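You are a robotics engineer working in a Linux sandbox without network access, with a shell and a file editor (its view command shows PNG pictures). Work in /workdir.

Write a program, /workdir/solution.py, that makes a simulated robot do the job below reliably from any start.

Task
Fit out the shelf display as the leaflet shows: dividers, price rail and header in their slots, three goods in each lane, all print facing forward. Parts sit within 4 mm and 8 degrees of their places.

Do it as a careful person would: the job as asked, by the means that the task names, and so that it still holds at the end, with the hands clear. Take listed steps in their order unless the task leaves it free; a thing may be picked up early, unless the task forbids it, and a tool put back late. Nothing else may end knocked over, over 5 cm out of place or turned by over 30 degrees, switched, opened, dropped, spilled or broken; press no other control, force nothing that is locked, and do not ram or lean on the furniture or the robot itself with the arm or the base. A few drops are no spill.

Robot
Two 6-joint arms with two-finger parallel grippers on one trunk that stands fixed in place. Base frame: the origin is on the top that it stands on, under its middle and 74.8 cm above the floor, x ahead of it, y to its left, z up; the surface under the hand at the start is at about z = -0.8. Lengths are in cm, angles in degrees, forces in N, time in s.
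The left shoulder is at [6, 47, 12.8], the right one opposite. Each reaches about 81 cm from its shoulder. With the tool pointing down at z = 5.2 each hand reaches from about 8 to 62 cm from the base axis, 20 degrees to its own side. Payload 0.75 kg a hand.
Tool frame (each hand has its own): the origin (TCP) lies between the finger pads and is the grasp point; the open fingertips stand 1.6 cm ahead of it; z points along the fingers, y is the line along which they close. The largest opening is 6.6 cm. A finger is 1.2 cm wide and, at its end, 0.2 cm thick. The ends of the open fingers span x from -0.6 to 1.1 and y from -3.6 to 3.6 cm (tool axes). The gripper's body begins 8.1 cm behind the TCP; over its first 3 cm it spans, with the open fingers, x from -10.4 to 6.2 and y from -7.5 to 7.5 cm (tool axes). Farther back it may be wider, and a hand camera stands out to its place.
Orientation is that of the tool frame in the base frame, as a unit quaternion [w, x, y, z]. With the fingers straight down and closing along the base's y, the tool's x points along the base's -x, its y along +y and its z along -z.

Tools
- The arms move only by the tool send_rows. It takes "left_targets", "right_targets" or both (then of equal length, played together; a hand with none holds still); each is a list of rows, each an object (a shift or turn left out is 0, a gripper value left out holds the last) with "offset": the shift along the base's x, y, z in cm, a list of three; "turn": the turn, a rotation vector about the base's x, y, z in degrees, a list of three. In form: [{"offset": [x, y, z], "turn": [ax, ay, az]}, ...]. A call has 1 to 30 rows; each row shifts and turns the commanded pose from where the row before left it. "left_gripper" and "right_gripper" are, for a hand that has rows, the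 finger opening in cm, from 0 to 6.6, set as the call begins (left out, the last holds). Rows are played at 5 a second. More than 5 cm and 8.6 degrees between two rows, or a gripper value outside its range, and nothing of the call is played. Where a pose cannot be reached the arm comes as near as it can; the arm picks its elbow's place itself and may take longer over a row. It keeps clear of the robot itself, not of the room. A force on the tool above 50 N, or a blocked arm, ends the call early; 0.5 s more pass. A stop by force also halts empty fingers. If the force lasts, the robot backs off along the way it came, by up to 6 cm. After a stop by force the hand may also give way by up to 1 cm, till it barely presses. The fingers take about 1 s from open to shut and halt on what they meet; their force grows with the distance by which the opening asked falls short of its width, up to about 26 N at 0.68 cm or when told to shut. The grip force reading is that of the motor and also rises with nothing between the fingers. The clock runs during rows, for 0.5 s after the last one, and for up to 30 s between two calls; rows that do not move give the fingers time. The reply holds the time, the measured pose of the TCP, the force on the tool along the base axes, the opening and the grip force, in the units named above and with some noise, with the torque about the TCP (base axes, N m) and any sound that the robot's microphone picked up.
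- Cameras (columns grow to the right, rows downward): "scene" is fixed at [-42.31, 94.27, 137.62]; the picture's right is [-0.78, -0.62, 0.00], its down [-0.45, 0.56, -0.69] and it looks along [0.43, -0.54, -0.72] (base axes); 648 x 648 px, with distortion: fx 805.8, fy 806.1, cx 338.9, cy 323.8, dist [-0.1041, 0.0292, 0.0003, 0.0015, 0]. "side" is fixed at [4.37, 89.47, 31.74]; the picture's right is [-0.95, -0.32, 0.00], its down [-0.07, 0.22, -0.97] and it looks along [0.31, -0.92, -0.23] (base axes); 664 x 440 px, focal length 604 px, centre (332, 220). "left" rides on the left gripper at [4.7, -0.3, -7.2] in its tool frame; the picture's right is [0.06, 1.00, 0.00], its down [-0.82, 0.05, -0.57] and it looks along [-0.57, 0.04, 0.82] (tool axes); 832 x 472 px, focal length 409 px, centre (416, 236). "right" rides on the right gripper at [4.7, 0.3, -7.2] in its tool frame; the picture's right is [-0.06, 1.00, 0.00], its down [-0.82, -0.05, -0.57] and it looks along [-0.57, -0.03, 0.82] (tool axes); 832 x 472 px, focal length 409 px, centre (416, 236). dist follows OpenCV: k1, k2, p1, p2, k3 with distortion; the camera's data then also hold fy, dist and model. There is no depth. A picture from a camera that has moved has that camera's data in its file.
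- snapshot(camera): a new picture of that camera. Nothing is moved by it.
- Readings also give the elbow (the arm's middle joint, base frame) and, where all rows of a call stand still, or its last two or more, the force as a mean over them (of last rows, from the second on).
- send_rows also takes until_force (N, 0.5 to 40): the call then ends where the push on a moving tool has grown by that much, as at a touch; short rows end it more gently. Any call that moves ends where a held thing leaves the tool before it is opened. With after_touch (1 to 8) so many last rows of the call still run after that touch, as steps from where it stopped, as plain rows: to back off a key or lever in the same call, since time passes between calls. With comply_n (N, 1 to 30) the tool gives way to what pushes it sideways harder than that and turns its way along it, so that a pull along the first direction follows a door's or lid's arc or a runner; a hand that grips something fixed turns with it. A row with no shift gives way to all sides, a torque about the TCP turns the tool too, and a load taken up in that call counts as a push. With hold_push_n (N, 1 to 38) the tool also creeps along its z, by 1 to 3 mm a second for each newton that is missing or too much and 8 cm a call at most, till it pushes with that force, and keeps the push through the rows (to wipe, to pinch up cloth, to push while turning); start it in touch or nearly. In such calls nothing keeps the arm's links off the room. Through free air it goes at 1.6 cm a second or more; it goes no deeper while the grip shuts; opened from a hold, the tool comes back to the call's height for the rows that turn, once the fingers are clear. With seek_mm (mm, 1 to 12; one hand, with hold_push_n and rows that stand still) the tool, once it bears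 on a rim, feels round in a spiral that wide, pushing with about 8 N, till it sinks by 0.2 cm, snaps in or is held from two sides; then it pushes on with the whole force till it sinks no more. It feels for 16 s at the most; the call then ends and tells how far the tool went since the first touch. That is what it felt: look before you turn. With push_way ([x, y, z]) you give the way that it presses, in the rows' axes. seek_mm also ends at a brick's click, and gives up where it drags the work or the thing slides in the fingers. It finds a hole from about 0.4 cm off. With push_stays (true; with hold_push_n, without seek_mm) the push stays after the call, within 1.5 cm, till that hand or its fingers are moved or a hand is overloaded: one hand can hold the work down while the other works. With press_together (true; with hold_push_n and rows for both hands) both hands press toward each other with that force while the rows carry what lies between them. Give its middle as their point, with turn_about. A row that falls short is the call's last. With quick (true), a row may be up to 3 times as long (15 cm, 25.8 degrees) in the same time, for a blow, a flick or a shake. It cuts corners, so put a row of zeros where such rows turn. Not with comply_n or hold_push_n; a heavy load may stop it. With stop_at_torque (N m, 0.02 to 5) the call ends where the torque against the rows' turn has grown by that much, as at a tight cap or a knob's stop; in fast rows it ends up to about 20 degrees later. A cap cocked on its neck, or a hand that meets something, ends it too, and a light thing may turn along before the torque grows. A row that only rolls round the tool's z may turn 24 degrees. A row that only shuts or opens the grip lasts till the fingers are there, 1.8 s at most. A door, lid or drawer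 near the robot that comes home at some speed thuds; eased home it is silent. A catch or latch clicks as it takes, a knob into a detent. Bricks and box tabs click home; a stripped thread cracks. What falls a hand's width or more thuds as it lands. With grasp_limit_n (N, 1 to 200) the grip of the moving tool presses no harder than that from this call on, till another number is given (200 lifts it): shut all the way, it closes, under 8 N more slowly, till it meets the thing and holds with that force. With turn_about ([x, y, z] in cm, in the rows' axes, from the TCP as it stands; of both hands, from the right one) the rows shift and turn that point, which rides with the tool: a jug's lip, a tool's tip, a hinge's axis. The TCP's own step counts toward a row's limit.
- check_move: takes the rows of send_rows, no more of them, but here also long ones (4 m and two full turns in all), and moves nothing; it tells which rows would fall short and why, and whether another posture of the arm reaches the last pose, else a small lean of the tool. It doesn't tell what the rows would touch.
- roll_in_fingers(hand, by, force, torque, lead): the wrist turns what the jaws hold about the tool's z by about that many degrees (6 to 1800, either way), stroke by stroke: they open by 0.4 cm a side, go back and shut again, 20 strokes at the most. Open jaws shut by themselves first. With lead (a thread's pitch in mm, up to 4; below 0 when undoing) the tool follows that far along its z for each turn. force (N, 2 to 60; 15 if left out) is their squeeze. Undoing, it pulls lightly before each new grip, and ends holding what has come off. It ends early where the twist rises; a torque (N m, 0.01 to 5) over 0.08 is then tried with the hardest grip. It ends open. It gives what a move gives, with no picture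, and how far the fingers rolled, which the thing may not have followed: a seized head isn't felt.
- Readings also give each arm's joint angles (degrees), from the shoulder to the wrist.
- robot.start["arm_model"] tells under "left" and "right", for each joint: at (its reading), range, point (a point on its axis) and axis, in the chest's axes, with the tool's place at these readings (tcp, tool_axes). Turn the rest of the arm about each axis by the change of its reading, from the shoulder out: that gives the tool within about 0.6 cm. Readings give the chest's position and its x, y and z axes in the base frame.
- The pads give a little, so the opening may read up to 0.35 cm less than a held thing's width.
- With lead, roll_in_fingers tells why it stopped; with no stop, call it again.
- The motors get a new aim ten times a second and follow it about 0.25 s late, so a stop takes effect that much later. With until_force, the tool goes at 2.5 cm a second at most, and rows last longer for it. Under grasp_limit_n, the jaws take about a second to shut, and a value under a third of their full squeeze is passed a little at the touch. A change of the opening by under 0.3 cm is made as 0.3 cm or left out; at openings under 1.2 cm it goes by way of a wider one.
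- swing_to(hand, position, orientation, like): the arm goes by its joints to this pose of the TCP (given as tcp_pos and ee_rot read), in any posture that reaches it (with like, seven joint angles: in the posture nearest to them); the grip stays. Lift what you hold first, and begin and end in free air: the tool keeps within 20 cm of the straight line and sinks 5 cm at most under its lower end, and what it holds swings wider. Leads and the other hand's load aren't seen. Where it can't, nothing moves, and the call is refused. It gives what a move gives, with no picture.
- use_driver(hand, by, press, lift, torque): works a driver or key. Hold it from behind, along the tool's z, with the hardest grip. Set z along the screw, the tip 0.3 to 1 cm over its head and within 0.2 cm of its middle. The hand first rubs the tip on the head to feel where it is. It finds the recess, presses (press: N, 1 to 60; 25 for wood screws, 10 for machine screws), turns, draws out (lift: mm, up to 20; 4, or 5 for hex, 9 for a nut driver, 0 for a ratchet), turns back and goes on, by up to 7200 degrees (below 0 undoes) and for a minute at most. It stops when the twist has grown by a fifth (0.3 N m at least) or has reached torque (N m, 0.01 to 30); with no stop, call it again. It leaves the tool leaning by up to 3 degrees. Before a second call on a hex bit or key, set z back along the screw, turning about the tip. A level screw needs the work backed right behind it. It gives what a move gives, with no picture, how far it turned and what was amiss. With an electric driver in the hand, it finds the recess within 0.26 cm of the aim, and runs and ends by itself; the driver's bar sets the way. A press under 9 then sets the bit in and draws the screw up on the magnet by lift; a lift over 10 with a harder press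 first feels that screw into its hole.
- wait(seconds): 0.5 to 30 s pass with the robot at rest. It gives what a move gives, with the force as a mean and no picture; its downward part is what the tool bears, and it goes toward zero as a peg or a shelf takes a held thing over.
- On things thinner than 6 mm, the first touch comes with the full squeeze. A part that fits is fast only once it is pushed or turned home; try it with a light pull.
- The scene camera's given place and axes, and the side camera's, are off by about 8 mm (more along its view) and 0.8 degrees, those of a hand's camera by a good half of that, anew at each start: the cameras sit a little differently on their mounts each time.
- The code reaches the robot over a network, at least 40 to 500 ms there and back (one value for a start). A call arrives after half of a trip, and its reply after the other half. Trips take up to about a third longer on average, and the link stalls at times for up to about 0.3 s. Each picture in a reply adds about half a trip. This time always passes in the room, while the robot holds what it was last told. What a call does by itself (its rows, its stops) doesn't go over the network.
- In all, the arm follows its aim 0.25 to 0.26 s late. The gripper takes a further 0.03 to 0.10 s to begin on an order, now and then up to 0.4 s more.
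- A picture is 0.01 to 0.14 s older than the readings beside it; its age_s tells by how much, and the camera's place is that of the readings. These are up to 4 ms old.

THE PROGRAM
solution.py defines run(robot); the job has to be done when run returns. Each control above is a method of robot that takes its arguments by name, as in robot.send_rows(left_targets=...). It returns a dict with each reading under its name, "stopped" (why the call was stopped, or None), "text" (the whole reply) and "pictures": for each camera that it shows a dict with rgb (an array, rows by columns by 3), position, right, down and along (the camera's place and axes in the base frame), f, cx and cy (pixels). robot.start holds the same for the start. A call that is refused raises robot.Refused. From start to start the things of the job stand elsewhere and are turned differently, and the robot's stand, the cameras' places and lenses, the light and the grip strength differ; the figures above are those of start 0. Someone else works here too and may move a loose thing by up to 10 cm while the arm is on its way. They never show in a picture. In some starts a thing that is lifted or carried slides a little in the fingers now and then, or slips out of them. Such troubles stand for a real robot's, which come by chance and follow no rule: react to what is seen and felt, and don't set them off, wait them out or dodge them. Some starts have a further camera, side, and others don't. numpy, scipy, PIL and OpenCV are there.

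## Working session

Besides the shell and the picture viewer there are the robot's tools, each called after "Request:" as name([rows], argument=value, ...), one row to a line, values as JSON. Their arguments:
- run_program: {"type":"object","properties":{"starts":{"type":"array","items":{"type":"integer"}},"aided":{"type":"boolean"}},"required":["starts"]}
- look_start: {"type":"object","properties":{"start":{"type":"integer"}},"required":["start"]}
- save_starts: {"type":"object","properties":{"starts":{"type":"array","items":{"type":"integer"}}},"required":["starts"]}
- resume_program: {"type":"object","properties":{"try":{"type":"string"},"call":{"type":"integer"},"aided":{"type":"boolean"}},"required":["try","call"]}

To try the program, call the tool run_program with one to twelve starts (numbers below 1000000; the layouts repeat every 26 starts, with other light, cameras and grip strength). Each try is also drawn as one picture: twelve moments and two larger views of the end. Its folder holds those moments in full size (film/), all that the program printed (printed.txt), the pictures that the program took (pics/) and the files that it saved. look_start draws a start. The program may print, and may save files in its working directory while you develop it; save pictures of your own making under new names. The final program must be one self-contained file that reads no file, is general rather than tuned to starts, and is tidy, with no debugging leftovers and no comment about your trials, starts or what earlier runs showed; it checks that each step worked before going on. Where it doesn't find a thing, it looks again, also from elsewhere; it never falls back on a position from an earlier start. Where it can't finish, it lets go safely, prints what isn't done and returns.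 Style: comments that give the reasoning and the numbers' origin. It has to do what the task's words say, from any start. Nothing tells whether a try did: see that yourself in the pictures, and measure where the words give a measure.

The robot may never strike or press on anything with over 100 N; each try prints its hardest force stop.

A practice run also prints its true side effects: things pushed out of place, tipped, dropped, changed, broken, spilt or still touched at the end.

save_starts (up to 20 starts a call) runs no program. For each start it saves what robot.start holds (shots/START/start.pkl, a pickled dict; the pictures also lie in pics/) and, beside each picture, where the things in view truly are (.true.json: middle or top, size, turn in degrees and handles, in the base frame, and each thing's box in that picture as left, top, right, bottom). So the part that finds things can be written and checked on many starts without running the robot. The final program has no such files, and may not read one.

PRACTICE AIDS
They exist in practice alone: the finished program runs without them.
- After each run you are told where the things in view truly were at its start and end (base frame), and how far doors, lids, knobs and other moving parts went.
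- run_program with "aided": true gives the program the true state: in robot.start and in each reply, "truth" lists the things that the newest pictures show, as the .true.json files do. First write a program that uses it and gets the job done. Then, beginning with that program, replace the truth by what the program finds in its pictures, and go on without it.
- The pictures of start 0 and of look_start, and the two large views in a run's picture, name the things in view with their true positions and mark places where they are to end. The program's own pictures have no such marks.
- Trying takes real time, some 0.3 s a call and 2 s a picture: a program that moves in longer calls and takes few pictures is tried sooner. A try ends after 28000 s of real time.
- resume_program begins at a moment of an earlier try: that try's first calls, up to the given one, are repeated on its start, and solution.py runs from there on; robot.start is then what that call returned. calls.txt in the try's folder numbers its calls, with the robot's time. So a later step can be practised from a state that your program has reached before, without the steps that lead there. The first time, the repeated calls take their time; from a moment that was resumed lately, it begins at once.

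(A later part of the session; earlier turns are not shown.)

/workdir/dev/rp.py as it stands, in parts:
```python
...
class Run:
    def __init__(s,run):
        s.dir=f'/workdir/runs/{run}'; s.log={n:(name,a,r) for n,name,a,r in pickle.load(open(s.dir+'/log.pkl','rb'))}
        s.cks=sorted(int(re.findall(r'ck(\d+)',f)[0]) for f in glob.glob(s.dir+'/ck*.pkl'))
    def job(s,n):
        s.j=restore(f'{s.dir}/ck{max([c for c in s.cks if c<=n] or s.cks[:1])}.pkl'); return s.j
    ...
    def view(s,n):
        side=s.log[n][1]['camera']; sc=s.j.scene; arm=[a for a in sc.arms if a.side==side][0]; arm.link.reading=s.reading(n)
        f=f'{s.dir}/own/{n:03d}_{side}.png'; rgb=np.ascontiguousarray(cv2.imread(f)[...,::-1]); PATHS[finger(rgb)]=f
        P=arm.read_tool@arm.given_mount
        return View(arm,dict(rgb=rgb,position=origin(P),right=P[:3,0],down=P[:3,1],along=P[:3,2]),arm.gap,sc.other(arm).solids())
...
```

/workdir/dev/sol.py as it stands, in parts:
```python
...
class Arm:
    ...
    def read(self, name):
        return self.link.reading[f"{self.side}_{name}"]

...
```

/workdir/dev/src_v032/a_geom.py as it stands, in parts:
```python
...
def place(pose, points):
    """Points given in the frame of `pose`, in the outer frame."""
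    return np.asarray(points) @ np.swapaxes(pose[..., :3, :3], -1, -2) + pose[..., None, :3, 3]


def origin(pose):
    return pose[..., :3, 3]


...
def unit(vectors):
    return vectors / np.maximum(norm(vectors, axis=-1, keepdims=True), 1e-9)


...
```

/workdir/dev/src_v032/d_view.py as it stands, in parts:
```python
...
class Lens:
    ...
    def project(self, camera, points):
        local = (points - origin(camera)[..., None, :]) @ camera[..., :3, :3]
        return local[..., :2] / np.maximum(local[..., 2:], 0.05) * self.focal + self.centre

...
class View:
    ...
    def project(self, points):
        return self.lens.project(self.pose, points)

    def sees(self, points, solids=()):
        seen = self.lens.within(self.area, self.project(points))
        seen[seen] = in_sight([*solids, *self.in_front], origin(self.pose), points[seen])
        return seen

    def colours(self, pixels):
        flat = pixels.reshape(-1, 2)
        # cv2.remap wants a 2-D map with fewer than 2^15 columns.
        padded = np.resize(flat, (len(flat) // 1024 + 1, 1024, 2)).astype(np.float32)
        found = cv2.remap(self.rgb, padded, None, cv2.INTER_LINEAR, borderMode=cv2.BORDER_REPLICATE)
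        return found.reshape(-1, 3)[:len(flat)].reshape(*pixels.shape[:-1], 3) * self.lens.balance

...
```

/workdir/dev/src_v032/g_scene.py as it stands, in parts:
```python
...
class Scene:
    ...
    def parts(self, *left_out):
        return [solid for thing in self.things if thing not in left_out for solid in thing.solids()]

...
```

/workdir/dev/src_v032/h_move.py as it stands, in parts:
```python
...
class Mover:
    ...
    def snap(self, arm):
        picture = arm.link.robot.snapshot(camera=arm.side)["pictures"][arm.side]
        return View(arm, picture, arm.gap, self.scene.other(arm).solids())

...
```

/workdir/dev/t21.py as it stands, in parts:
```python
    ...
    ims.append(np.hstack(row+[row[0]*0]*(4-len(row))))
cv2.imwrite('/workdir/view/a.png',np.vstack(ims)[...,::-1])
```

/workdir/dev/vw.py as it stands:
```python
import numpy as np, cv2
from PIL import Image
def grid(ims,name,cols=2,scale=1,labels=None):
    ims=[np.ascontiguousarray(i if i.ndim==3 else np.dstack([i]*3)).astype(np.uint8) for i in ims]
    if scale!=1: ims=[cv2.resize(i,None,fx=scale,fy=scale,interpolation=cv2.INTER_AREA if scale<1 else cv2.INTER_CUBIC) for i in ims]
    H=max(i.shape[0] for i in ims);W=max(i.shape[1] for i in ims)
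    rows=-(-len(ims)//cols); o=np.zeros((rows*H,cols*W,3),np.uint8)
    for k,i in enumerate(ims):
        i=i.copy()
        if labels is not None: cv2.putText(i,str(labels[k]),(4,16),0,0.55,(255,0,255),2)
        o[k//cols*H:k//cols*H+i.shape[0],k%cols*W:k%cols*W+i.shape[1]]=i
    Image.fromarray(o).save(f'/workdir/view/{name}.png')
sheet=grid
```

```bash
cd /workdir/dev; cat src/i_find.py
```

```text
# ---------------------------------------------------------------------------
# Finding the display, the leaflet and the parts.
# ---------------------------------------------------------------------------

CLEAR_LEAD = 0.04  # about half of what print in plain view adds to the colours' fit
# A good may face any way. A panel's long edges fit anywhere along it, and print can pass for its ends.
SPINS, SLIDES = turn(Z, np.arange(0, 360, 30)), shift(y=np.linspace(-3, 3, 7))


def warmth_step(views, screens, points, inward):
    """How much warmer in hue the pictures are just inside rows of points than just outside."""
    total, count = 0, 3
    for view in views:
        inner, outer = (view.colours(view.project(points + side * inward)) + 1 for side in (1, -1))
        step = inner @ [1, 0, -1] / inner.sum(-1) - outer @ [1, 0, -1] / outer.sum(-1)
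        seen = view.sees(points, screens)
        total, count = total + (seen * np.clip(step, -0.04, 0.04)).sum(-1), count + seen.sum(-1)
    return total / count


def sight_leaflet(views, bench, screens):
    """The leaflet as a block, or None. It is a leaning card of cream paper on a bluish table."""
    x, spin = grid(np.arange(10, 22, 0.25), np.arange(-8, 8.1))
    feet = bench @ shift(x) @ turn(Z, spin) @ turn(Y, LEAFLET_LEAN)
    steps = warmth_step(views, screens, place(feet, np.outer(np.arange(-12, 13), [0, 1, 0])), 0.3 * bench[:3, X])
    foot, y = feet[steps.argmax()], np.arange(11, 34, 0.2)
    right, left = (warmth_step(views, screens, place(foot @ shift(y=side * y), np.outer(np.arange(1, 20), [0, 0, 1])),
                               -0.3 * side * foot[:3, Y]) for side in (-1, 1))
    # Its drawing has borders too, but only the sheet's own lie as far apart as those of A3, give or take a tenth.
    first, last = np.divmod(np.argmax((right[:, None] + left) * (np.abs(y[:, None] + y - 42) < 4.6)), len(y))
    if min(steps.max(), right[first], left[last]) < 0.018:  # half the step of a border in plain view
        return None
    return Solid.spanning(foot, (-0.2, 16), (-y[first] - 0.2, y[last] + 0.2), (0, 0.72 * (y[first] + y[last])))


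class Finder:
    def __init__(self, scene, mover):
        self.scene, self.mover, self.random = scene, mover, np.random.default_rng(2)

    def calibrate(self):
        """Look at the base from six sides with each hand. Gives the views."""
        scene, calibration = self.scene, Calibration(self.scene.arms)
        for wanted, arm in itertools.product((2, 6), scene.arms):
            for _ in range(10):
                if len(calibration.slots[arm]) < wanted:
                    slots = place(scene.display, SLOTS[:, :3] * scene.scale)
                    for view in self.mover.look(arm, slots, (24, 45), elevation=(48, 88),
                                                earlier=calibration.views[arm], haste=wanted < 3):
                        calibration.add(view)
            if len(calibration.slots[arm]) < wanted - 1:
                raise Setback(f"the {arm.side} camera does not find the display's base")
            self.mover.park(arm)
            scene.display, scene.scale = calibration.solve()
            if all(calibration.slots.values()):  # one arm alone leaves the display some centimetres off
                scene.furnish()
        return list(itertools.chain(*calibration.views.values()))

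    def survey(self):
        scene, (left, right) = self.scene, self.scene.arms
        scene.things.clear()
        views = self.calibrate()
        views = self.search((HEADER, RAIL, DIVIDER), RACK_ZONE, views, 3)
        for thing in scene.things:
            length = thing.kind.blocks[0, 3] * thing.scale - 0.6
            scene.fittings.append(Solid.spanning(thing.pose, (-2.2, 2.2), (-length, length), (-4, -0.15)))  # its rack
        views = self.search((BOX, BOTTLE, CAN), GOODS_ZONE, views, 2)
        for arm, y in 2 * [(right, -18), (right, -18), (left, 12), (left, -18)]:
            corner = place(scene.bench, np.stack(grid([14, 20], [y - 12, y - 4, y + 4, y + 14], [0, 10]), -1))
            views += self.mover.look(arm, corner, (28, 45), azimuth=(120, 260), earlier=views[-3:])
            if leaflet := sight_leaflet(views, scene.bench, scene.screens()):
                scene.fittings.append(leaflet)
                scene.unexplored = []
                return
        raise Setback("the leaflet is not found")

    def missing(self, kind):
        return kind.count - sum(thing.kind is kind for thing in self.scene.things)

    def idle_arms(self, point):
        """The arms that hold nothing, the nearer one to the point first."""
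        return sorted((arm for arm in self.scene.arms if arm.load is None), key=lambda arm: norm(arm.shoulder - point))

    def look(self, points, distance, **wishes):
        for arm in self.idle_arms(points.mean(0)):
            if views := self.mover.look(arm, points, distance, **wishes):
                return views
        return []

    def search(self, kinds, zone, views, times):
        """Look over the zone, each spot so many times and then more often, till no part of these kinds is missing."""
        scene, views = self.scene, list(views)
        spots = place(scene.bench, np.stack(grid(*(np.arange(low + 2, high, 4) for low, high in zone), [5]), -1))
        spots = spots[room_among(scene.screens() + scene.unexplored[-1:], spots[:, None], 0) > 0]
        near = norm(spots[:, None] - spots, axis=-1) < 14
        tried = np.zeros(len(spots))
        for wanted in range(times, times + 4):
            for _ in range(10):
                need = np.maximum(wanted - tried - sum(view.sees(spots, scene.screens()) * 1 for view in views), 0)
                if (near @ need).max() < 6:
                    break
                patch = near[(near @ need).argmax()]
                tried += 0.3 * patch  # so that spots which nothing can see are given up
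                views += self.look(spots[patch & (need > 0)], (26, 42), elevation=(45, 75), earlier=views[-3:])
            for kind in kinds:
                self.discover(kind, zone, views)
            if not any(map(self.missing, kinds)):
                return views
        raise Setback("not found: " + ", ".join(f"{self.missing(kind)} x {kind.name}" for kind in kinds if self.missing(kind)))

    def likely_poses(self, kind, zone):
        scene = self.scene
        if kind in PANELS:  # the racks hold the panels as high, and about the same way round, as the display does
            steps = (1.5, 0.4) if kind is DIVIDER else (0.4, 1.5)
            x, y, spin = grid(*(np.arange(*span, step) for span, step in zip(zone, steps)), np.arange(-6, 7, 3))
            return (scene.display @ shift(x, y, BACK_BAR_HEIGHT * scene.scale * (kind is HEADER))
                    @ turn(Z, spin + 90 * (kind is DIVIDER)))
        if not scene.lost:
            return scene.bench @ shift(*grid(*(np.arange(*span, 1.5) for span in zone)))
        # A good that has fallen mostly stands or lies on the table, but it may lean, or rest on other things.
        count = 40000
        x, y, way, spin, slant = (self.random.uniform(*span, count) for span in (*zone, (0, 360), (0, 360), (0, 180)))
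        z = 2.4 + 3 * np.abs(np.cos(np.radians(slant))) + 10 * self.random.uniform(size=count)**3
        return (scene.bench @ shift(x, y, z) @ turn(Z, way) @ turn(X, slant) @ turn(Z, spin)
                @ shift(z=-kind.height * scene.scale / 2))

    def discover(self, kind, zone, views):
        """Add to the scene the missing parts of this kind that the views show in the zone."""
        scene = self.scene
        if not self.missing(kind):
            return
        poses, dropped = self.likely_poses(kind, zone), kind in GOODS and bool(scene.lost)
        views = [view for view in views if view.sees(origin(poses[::7])).any()]
        alike = [solid.grown(0.6) for thing in scene.things if thing.kind is kind for solid in thing.solids()]
        scores = Thing(kind, poses[0], scene.scale).matcher(views, alike if dropped else scene.screens(), 0.4)(poses, 40)
        middles = place(poses, [[0, 0, kind.height / 2]])
        for _ in range(self.missing(kind) + 3):
            taken = scene.parts()
            scores[room_among(taken, middles, 0) < 2] = 0
            if not self.missing(kind) or scores.max() < 0.2:
                break
            thing = Thing(kind, poses[scores.argmax()], scene.scale)
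            scores[room_among(thing.solids(), middles, 0) < 1] = 0
            if (self.make_out(thing, views) if dropped else
                    self.locate(thing, views).found and room_among(taken, thing.points(), 0) > 0.1):
                scene.things.append(thing)

    def make_out(self, good, views):
        """Find how a good lies of which only the rough place is known; tells whether it is there."""
        trials, solids, good.tumbled = [], self.scene.obstacles(), True
        for good.pose in good.pose @ good.flips:
            good.nestle(views, self.scene.screens(), solids)
            sighting = self.locate(good, views)
            if sighting.found and room_among(solids, good.outline(good.pose), 0) > -0.8:
                trials.append((sighting.edges + sighting.colour, good.pose))
        if trials:
            good.pose = max(trials, key=lambda trial: trial[0])[1]
        return bool(trials)

    def locate(self, thing, views):
        screens, here = self.scene.screens(thing), shift([0])
        if thing.kind in PANELS:
            return thing.locate(views, SLOTTED, screens, here if thing.sure else SLIDES)
        if thing.fallen:
            flips = thing.flips[:2 if thing.kind is BOX else 1, None]  # only its print tells a box's ends apart
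            thing.locate(views, FALLEN, screens, here if thing.sure else np.concatenate(flips @ SPINS))
            sighting = thing.locate(views, FALLEN / 2, screens, shift(z=np.linspace(-1.5, 1.5, 7)))
            if thing.fallen:
                return sighting
        thing.pose = shift(*origin(thing.pose)) @ turn(Z, heading(thing.pose))
        return thing.locate(views, STANDING, screens, here if thing.sure else SPINS)

    def inspect(self, thing):
        """Measure a standing part afresh, from two sides or more until its front is certain."""
        views, known, sighting = [], thing.pose, None
        for attempt in range(5):
            front = heading(thing.pose) + 180
            azimuth = (front - 60, front + 60) if thing.kind in GOODS and attempt % 2 == 0 else (0, 360)
            fresh = self.look(np.vstack([thing.points(20), thing.outline(thing.pose)]), (18, 34), elevation=(35, 65),
                              azimuth=azimuth, earlier=views, subject=thing)
            views += fresh
            if not fresh or len(views) < 2:
                continue
            thing.pose = known
            sighting = self.locate(thing, views)
            doubtful = not thing.placed and (not sighting.found or sighting.lead < -CLEAR_LEAD / 2)
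            if thing.sure and (doubtful or apart(thing.pose, known) > 0.8):
                thing.pose, thing.sure, thing.placed = known, False, False
                sighting = self.locate(thing, views)
            thing.sure |= sighting.found and (thing.kind in PANELS or sighting.lead > CLEAR_LEAD)
            if thing.sure and sighting.found or sighting.colour < -0.1:
                break
        if sighting is None:
            raise Setback(f"no camera gets a view of a {thing.kind.name}")
        if not sighting.found:
            thing.pose = known
            self.scene.lose(thing)
            raise Setback(f"a {thing.kind.name} is not where it was")
        thing.suspect = False
        self.glance_around(thing, views)
        if thing.kind is CAN and thing.tumbled:
            self.check_ends(thing)

    def check_ends(self, can):
        """A can looks much the same end for end, so look straight at one end: only the lid has dark holes."""
        for end in sorted(can.pose @ can.flips, key=lean):
            spots = place(end, np.stack(grid(*[np.linspace(-1.1, 1.1, 30)] * 2, [CAN.height]), -1) * can.scale)
            rise, way = 90 - lean(end), np.degrees(np.arctan2(end[Y, Z], end[X, Z]))
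            leeway = 25 + 2 * max(rise, 0)
            views = self.look(spots[::31], (16, 30), elevation=(max(rise - 40, 15), min(rise + 48, 88)),
                              azimuth=(way - leeway, way + leeway), subject=can) if rise > -20 else []
            if views and views[0].sees(spots, self.scene.screens(can)).mean() > 0.9:
                light, can.tumbled = views[0].colours(views[0].project(spots)).mean(-1), False
                if np.percentile(light, 2) > 0.8 * np.median(light):  # holes would be about half as bright as the lid
                    end = end @ can.flips[1]
                if apart(end, can.pose) > 1:
                    can.pose, can.sure = end, False
                    self.inspect(can)
                return

    def glance_around(self, subject, views, slack=0.3):
        """Note which other goods in these views are no longer within `slack` of where they were measured."""
        scene = self.scene
        for thing in scene.things:
            screens = scene.screens(thing)
            if (thing.kind in GOODS and thing is not subject and not scene.holder(thing)
                    and sum(view.sees(thing.points(), screens).mean() > 0.25 for view in views) > 1):
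                again = copy.copy(thing)
                thing.suspect |= not again.locate(views, MEASURED, screens).found or apart(again.pose, thing.pose) > slack

    def review(self):
        """Look over all goods once more, from several sides."""
        points, views = np.vstack([thing.points(10) for thing in self.scene.things if thing.kind in GOODS]), []
        for _ in range(4):
            views += self.look(points, (24, 40), elevation=(40, 75), earlier=views)
        self.glance_around(None, views, 0.15)

    def catch_up(self):
        """Measure the parts that may have moved, and search for those that are lost, first near where they were."""
        scene = self.scene
        for thing in [thing for thing in scene.things if thing.suspect]:
            with suppress(Setback):
                self.inspect(thing)
        while scene.lost:
            kind, (x, y, _) = scene.lost[0].kind, origin(inverse(scene.bench) @ scene.lost[0].pose)
            with suppress(Setback):
                self.search([kind], ((x - 15, x + 15), (y - 15, y + 15)), [], 3)
            if self.missing(kind):
                self.search([kind], TABLE if kind in GOODS else RACK_ZONE, [], 2)
            scene.lost = [thing for thing in scene.lost if thing.kind is not kind]
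```

```bash
cd /workdir/dev; cat src/j_plan.py
```

```text
# ---------------------------------------------------------------------------
# Choosing grips. Where no one grip serves both for taking a part and for putting
# it in place, goods are set down and taken anew, and panels change hands in the air.
# ---------------------------------------------------------------------------

RISES = np.array([0, 4.5, 8, 12, 17.0])  # out of a slot, over a divider, and at last over all goods
BACK_OFF = 5.5  # takes the fingertips well clear of a panel
RELAY_COST = 3.0  # as much as a hand tilted by 60 degrees at both ends

Grip = namedtuple("Grip", "arm grasp width cost")  # `grasp` is the tool's pose in the part's frame
Plan = namedtuple("Plan", "cost first station second", defaults=(np.inf, None, None, None))


def cheapest_first(costs):
    return np.argsort(costs)[:np.isfinite(costs).sum()]


def posture_costs(arm, tools, required, solids, gaps, strict=True):
    """What each column of tool poses costs the arm; infinite unless the first `required` poses can be had."""
    joints = arm.joints_for(tools, passes=1)
    reach = joint_room(joints)
    usable = np.flatnonzero((reach[:required] > 3 * strict).all(0))
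    room = np.full(tools.shape[1], -1.0)
    if len(usable):
        room[usable] = arm.room(joints[:2, usable], solids, gaps[usable]).min(0) + 0.25 * (not strict)
    # Tilted with its camera on top, the hand still sees what it takes, so that way is the cheaper.
    tilt = (180 - lean(tools[0])) / np.where(tools[0, :, Z, X] > 0, 50, 28)
    costs = tilt**2 + 0.3 / np.maximum(room, 0.05) + 4 / np.maximum(reach[0], 1) + 0.6 * (reach < 2).sum(0)
    return np.where(room > 0.05, costs, np.inf)


class Planner:
    def __init__(self, scene):
        self.scene, self.random = scene, np.random.default_rng(1)
        self.failures = []  # arms and tool poses that have led to a setback

    def costs(self, thing, grips, poses, in_air=False, strict=True):
        """What it costs to take or leave the thing with each grip, at one pose or at one for each."""
        scene, costs = self.scene, np.full(len(grips), np.inf)
        arms, grasps, widths, _ = map(np.array, zip(*grips))
        tools = poses @ grasps
        askew = np.abs(tools[:, Z, Y]) * (not in_air)  # beside a thing that rests, the pads had best be level
        for arm in scene.arms:
            own = (arms == arm) & (askew < 0.6)
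            if own.any() and in_air:
                costs[own] = posture_costs(arm, tools[own] @ shift(z=-np.array([[0], [BACK_OFF]])), 2,
                                           [solid.grown(MARGIN) for solid in scene.obstacles(thing) + scene.goods_layer],
                                           widths[own] + 4)
            elif own.any():
                costs[own] = posture_costs(arm, shift(z=RISES[:, None]) @ tools[own], 2 if thing.kind is HEADER else 3,
                                           scene.obstacles(thing), widths[own] + 0.8, strict)
        for arm, tool in self.failures:
            costs += 1.5 * (arms == arm) * np.exp(-(stride(tools, tool) / 12)**2)
        return costs + 5 * askew

    def carrying(self, grips, starts, ends):
        """What it costs to carry the thing between these poses with each grip."""
        arms, grasps, _, _ = map(np.array, zip(*grips))
        costs = np.zeros(len(grips))
        for arm in set(arms):
            own = arms == arm
            costs[own] = travel(*(arm.joints_for((poses @ grasps)[own], passes=0) for poses in (starts, ends))) / 100
        return np.nan_to_num(costs**2, nan=np.inf)

    def grips(self, thing, pose, standing=True):
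        """All grips on the thing, and what they cost with it at this pose."""
        every = [Grip(arm, *each) for each in thing.grasps(standing) for arm in self.scene.arms]
        return every, self.costs(thing, every, pose) + [grip.cost for grip in every]

    def first_grips(self, thing, standing=True):
        if holder := self.scene.holder(thing):
            return [holder.grip_used._replace(grasp=inverse(holder.hold))], np.zeros(1)
        return self.grips(thing, thing.pose, standing)

    def plan(self, thing, goal):
        """The best way to get the thing to `goal`, from where it rests or as it is held."""
        if thing.kind in GOODS and room_among(self.scene.parts(thing), thing.points(200, goal), 0) < -0.5:
            return Plan()
        plan = self.cheapest(thing, goal)
        return plan if np.isfinite(plan.cost) or not thing.fallen else self.lay_over(thing, goal)

    def lay_over(self, good, goal):
        """A way to lay a fallen good down in the open, so that it can be stood up from there."""
        firsts, taking = self.first_grips(good, standing=False)
        if not np.isfinite(taking).any():
            return Plan()
        spots, costs = self.stations(good, 2000)
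        chosen = self.random.choice(cheapest_first(taking), len(spots))
        firsts = [firsts[k] for k in chosen]
        # It comes to lie with the pads level, on one or the other of the two sides that they leave free.
        spins = np.array([np.degrees(np.arctan2(*grip.grasp[:2, Y])) for grip in firsts])
        depths = good.scale * 2 * good.kind.blocks[0, 2:4] @ [np.cos(np.radians(spins))**2, np.sin(np.radians(spins))**2]
        stations = spots @ shift(z=depths / 2) @ turn(Y, self.random.choice([-90, 90], len(spots))) @ turn(Z, spins) @ inverse(good.middle)
        costs += (RELAY_COST + taking[chosen] + self.costs(good, firsts, stations) + self.carrying(firsts, good.pose, stations)
                  + np.where(room_among(self.scene.screens(good), good.outline(stations), 0) > MARGIN, 0, np.inf))
        best, laid = Plan(), copy.copy(good)
        for k in cheapest_first(costs)[:8]:
            laid.pose = stations[k]
            onward = self.cheapest(laid, goal)
            if costs[k] + onward.cost < best.cost:
                best = Plan(costs[k] + onward.cost, firsts[k], stations[k], onward.first)
        return best

    def cheapest(self, thing, goal):
        """The cheapest way with one grip, or with one change of grips."""
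        # A panel goes into its slots best from an upright hand at its middle.
        care = 3 if thing.kind in PANELS else 1
        firsts, taking = self.first_grips(thing)
        every, leaving = self.grips(thing, goal)
        leaving *= care
        if self.scene.holder(thing):
            direct = care * (firsts[0].cost + self.costs(thing, firsts, goal, strict=False))
        else:
            direct = taking + leaving
        # A good that lies is first stood up in the open, as it may swivel in the fingers on the way.
        direct += np.inf if thing.fallen and lean(thing.pose) > 30 else self.carrying(firsts, thing.pose, goal)
        best = Plan(direct.min(), firsts[direct.argmin()])
        if best.cost > taking.min() + leaving.min() + RELAY_COST:
            best = min(best, self.relay(thing, goal, firsts, taking, every, leaving), key=lambda plan: plan.cost)
        return best

    def relay(self, thing, goal, firsts, taking, seconds, leaving):
        """The cheapest of many random ways to change from one of the first grips to one of the second."""
        in_air, count = thing.kind in PANELS, 2500
        rows, columns = cheapest_first(taking)[:80], cheapest_first(leaving)[:80]
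        firsts, seconds = [firsts[k] for k in rows], [seconds[k] for k in columns]
        pairs = taking[rows, None] + leaving[columns]
        if in_air:
            arms, grasps, _, _ = map(np.array, zip(*seconds))
            balls = hand_balls(grasps, 3.0)
            for row, first in zip(pairs, firsts):
                row[(arms == first.arm) | (room_among(hand_solids(first.grasp, 3.0), *balls) < 0.8)] = np.inf
        if not np.isfinite(pairs).any():
            return Plan()
        odds = np.exp((pairs.min() - pairs.ravel()) / 1.5)
        row, column = np.divmod(self.random.choice(pairs.size, count, p=odds / odds.sum()), len(seconds))
        stations, costs = self.stations(thing, count)
        costs += RELAY_COST + pairs[row, column]
        for grips, chosen, end in ((firsts, row, thing.pose), (seconds, column, goal)):
            if (alive := np.isfinite(costs)).any():
                some = [grips[k] for k in chosen[alive]]
                costs[alive] += 0.5 * self.costs(thing, some, stations[alive], in_air) + self.carrying(some, stations[alive], end)
        for k in cheapest_first(costs):
            plan = Plan(costs[k], firsts[row[k]], stations[k], seconds[column[k]])
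            if not in_air or arms_apart(plan):
                return plan
        return Plan()

    def blocker(self, thing, goal, spares):
        """The good that has to be moved out of the thing's way first, or None. `spares` are also moved for mere ease."""
        scene, things, cost = self.scene, self.scene.things, self.plan(thing, goal).cost
        if cost < 3 * RELAY_COST:
            return None
        goods = [good for good in (spares if np.isfinite(cost) else things) if good.kind in GOODS and good is not thing]
        try:
            for good in sorted(goods, key=lambda good: min(apart(good.pose, thing.pose), apart(good.pose, goal)))[:6]:
                scene.things = [other for other in scene.things if other is not good]
                if self.plan(thing, goal).cost + 1.5 * RELAY_COST < cost:
                    return good
            return None
        finally:
            scene.things = things

    def siding(self, good, *places):
        """A free spot for the good, out of the way of work at these places."""
        spots, costs = self.stations(good, 300)
        costs += sum(np.maximum(20 - apart(spots, each), 0) for each in places)
        return min(spots[np.argsort(costs)[:40:5]], key=lambda spot: self.plan(good, spot).cost)

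    def stations(self, thing, count):
        """Random poses for changing grips, and their costs: free spots of the table, or the air over it."""
        scene, uniform = self.scene, self.random.uniform
        if thing.kind in PANELS:
            poses = (scene.bench @ shift(uniform(-18, 4, count), uniform(-22, 26, count), uniform(18, 30, count))
                     @ turn(Z, uniform(0, 360, count)) @ turn(X, uniform(-35, 35, count)))
            balls = thing.balls(np.eye(4))
            room = room_among(scene.obstacles(thing) + scene.goods_layer, place(poses, balls[:, :3]), balls[:, 3])
            return poses, np.where(room > MARGIN + 0.5, (lean(poses) / 40)**2, np.inf)
        spots = scene.bench @ shift(uniform(-30, 12, 4 * count), uniform(-40, 30, 4 * count))
        room = room_among(scene.screens(thing), place(spots, [[0, 0, 1], [0, 0, 8], [0, 0, 15]]), 3.5 + 1.5)
        best = np.argsort(-room)[:count]
        poses = spots[best] @ turn(Z, uniform(0, 360, count))
        return poses, np.where(room[best] > 0, apart(poses, scene.bench) / 30 - room[best] / FAR + 1, np.inf)


def arms_apart(plan):
    giver, taker = plan.first.arm, plan.second.arm
    joints = [grip.arm.joints_for(plan.station @ grip.grasp @ shift(z=-np.array([0, BACK_OFF]))) for grip in plan[1::2]]
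    return all(taker.room(joints[1], giver.solids(posture, 3.0), 3.0).min() > 0.7 for posture in joints[0])
```

```bash
cd /workdir/dev; cat > t46.py <<'EOF'
"""rectified leaflets from the runs"""
from rp import *
ims=[]
for d in sorted(glob.glob(f'/workdir/runs/02[567]_*')+glob.glob(f'/workdir/runs/030_*')):
    if not os.path.exists(d+'/log.pkl'): continue
    R=Run(os.path.basename(d))
    if not R.cks: continue
    j=R.job(0); L=j.scene.fittings[-1]
    y,z=np.meshgrid(np.linspace(1,-1,1100)*L.half[1],np.linspace(1,-1,780)*L.half[2])
    P=place(L.pose,np.stack([0*y-L.half[0]+.2,y,z],-1).reshape(-1,3)); best=[]
    for n in R.log:
        if n<=R.cks[0] and R.log[n][0]=='snapshot':
            try: v=R.view(n)
            except Exception: continue
            best.append((v.sees(P[::997],j.scene.parts()).mean()*abs(unit(origin(v.pose)-L.centre)@L.axes[:,0])**.5,n))
    if not best: continue
    v=R.view(max(best)[1]); im=v.colours(v.project(P)).reshape(780,1100,3); im=np.clip(im*220/np.percentile(im,80),0,255).astype(np.uint8)
    cv2.putText(im,d.split('start')[-1],(900,90),0,3,(255,0,0),6); ims.append((max(best)[0],im))
ims.sort(key=lambda t:-t[0]); print(len(ims))
cv2.imwrite('/workdir/view/a.png',ims[0][1][...,::-1])
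sm=[cv2.resize(i,(330,234),interpolation=cv2.INTER_AREA) for _,i in ims[:30]]
cv2.imwrite('/workdir/view/b.png',np.vstack([np.hstack(sm[k:k+5]) for k in range(0,len(sm)//5*5,5)])[...,::-1])
EOF
python3 t46.py
```

```text
32
```

View /workdir/view/a.png

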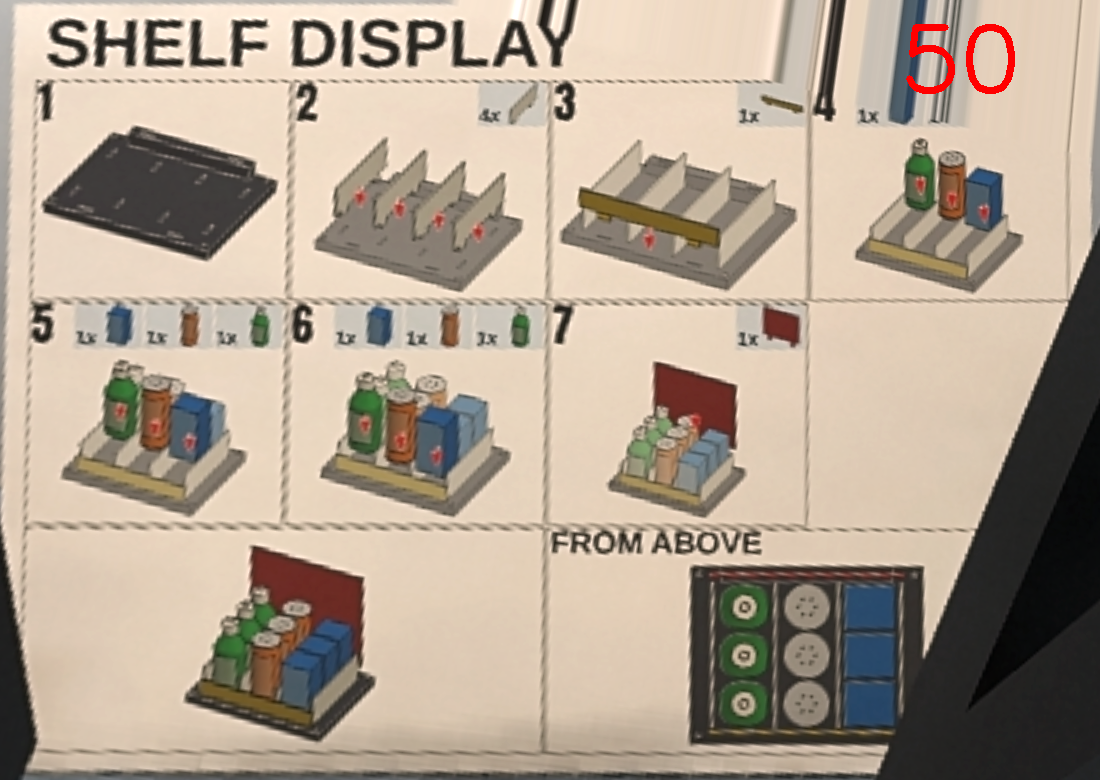

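View /workdir/view/b.png

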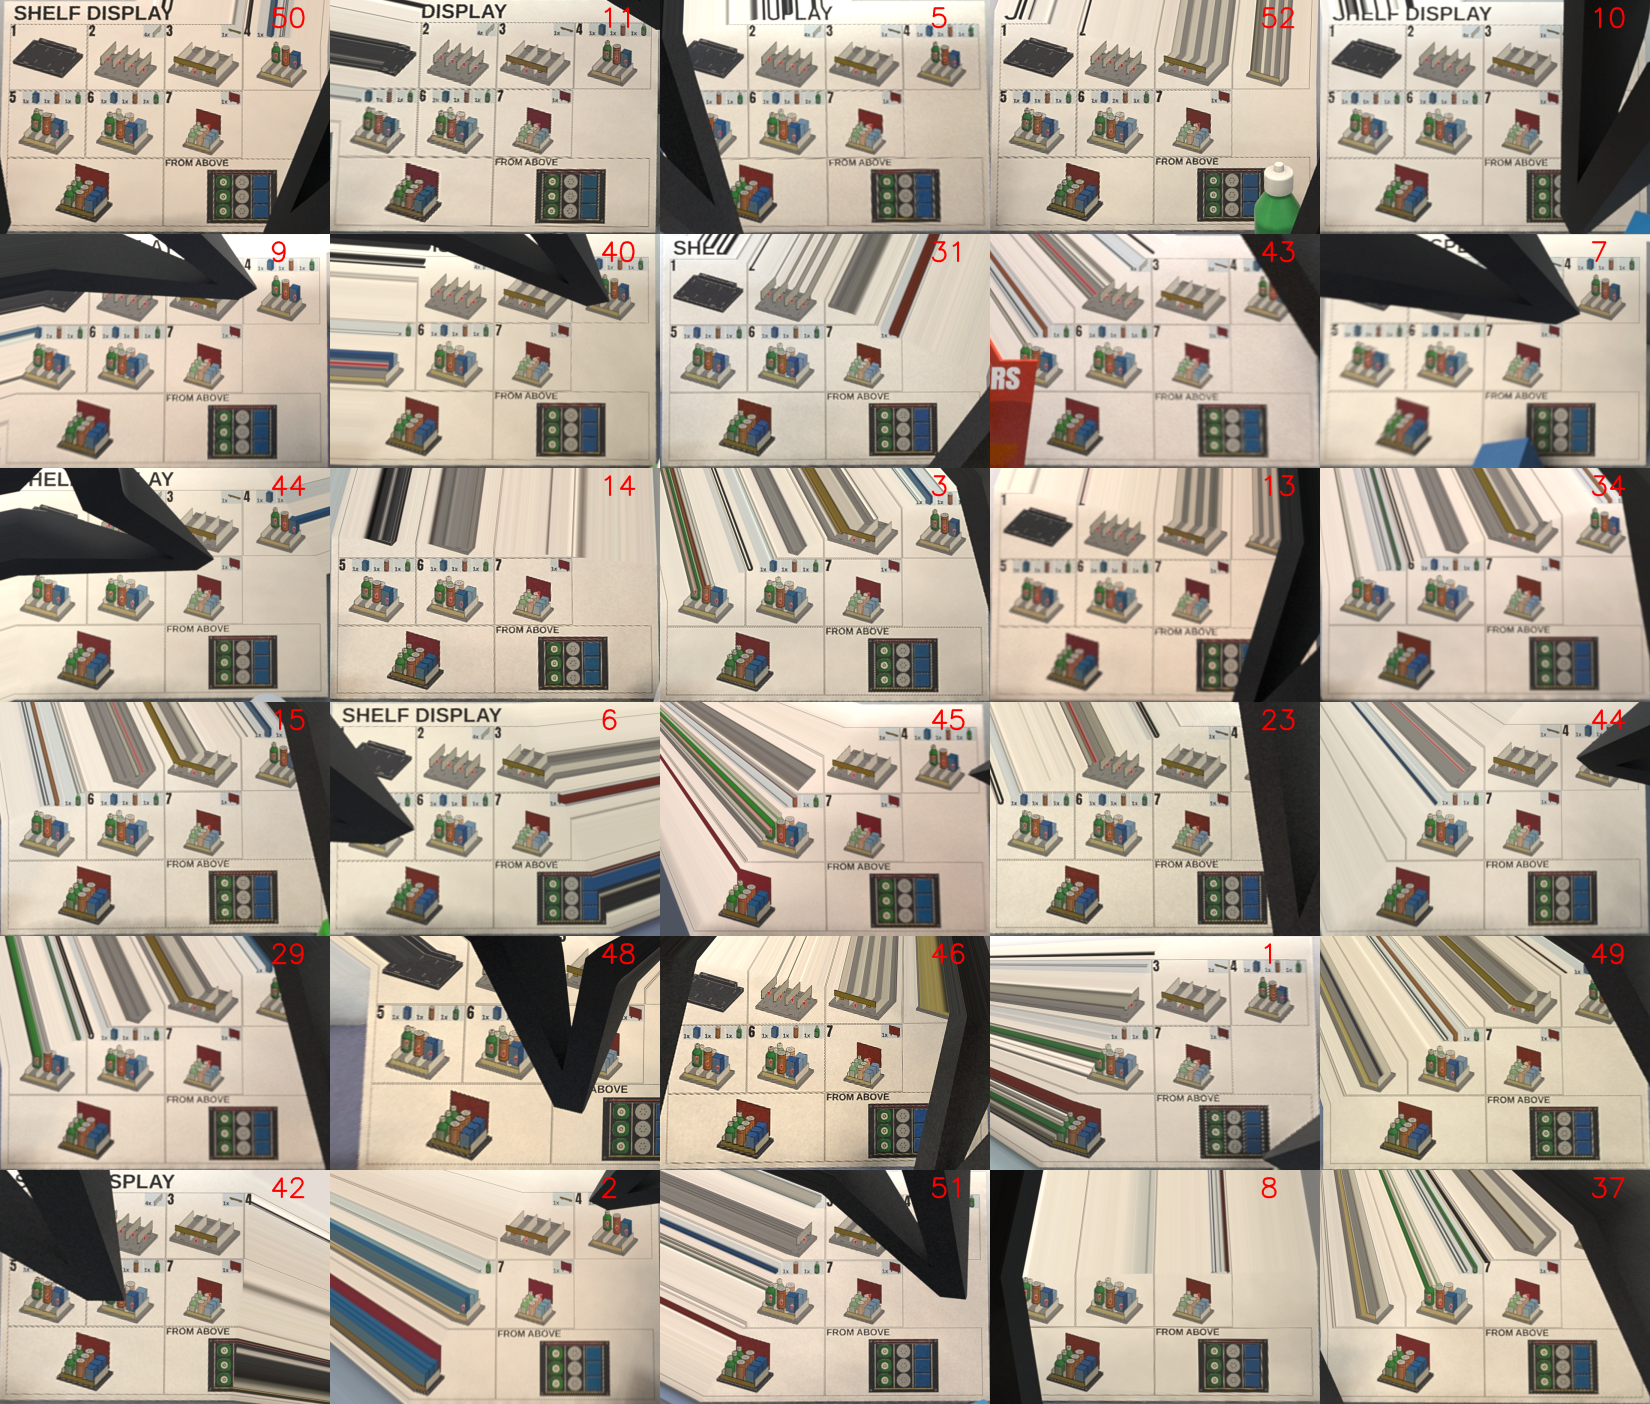

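```bash
cd /workdir/dev; awk 'length>120 {print FILENAME":"FNR": "length}' src/*.py | sed 's/src\///' | tr '\n' ' '; python3 -m pyflakes sol.py 2>&1 | head; python3 - <<'EOF'
import ast,re
s=open('/workdir/dev/sol.py').read(); t=ast.parse(s)
names=[n.name for n in ast.walk(t) if isinstance(n,(ast.FunctionDef,ast.ClassDef))]+[x.id for n in t.body if isinstance(n,ast.Assign) for x in ast.walk(n.targets[0]) if isinstance(x,ast.Name)]
print([n for n in names if len(re.findall(r'\b'+n+r'\b',s))<2])
attrs={n.attr for n in ast.walk(t) if isinstance(n,ast.Attribute) and isinstance(n.ctx,ast.Store)}
print(attrs-{n.attr for n in ast.walk(t) if isinstance(n,ast.Attribute) and isinstance(n.ctx,ast.Load)})
EOF
```

```text
c_arm.py:30: 126 c_arm.py:51: 124 c_arm.py:195: 124 d_view.py:97: 123 e_calib.py:141: 131 f_things.py:28: 121 f_things.py:119: 121 f_things.py:129: 125 f_things.py:130: 153 f_things.py:140: 122 f_things.py:163: 124 f_things.py:220: 130 f_things.py:221: 124 f_things.py:256: 125 f_things.py:258: 122 f_things.py:261: 128 f_things.py:309: 142 g_scene.py:51: 121 h_move.py:45: 123 h_move.py:64: 125 i_find.py:110: 127 i_find.py:136: 121 i_find.py:230: 122 j_plan.py:49: 121 j_plan.py:94: 121 j_plan.py:95: 139 j_plan.py:96: 127 j_plan.py:144: 130 j_plan.py:152: 121 k_work.py:125: 126 k_work.py:138: 123 k_work.py:154: 121 k_work.py:166: 126 l_job.py:64: 142 
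python3.13: No module named pyflakes
[]
set()
```

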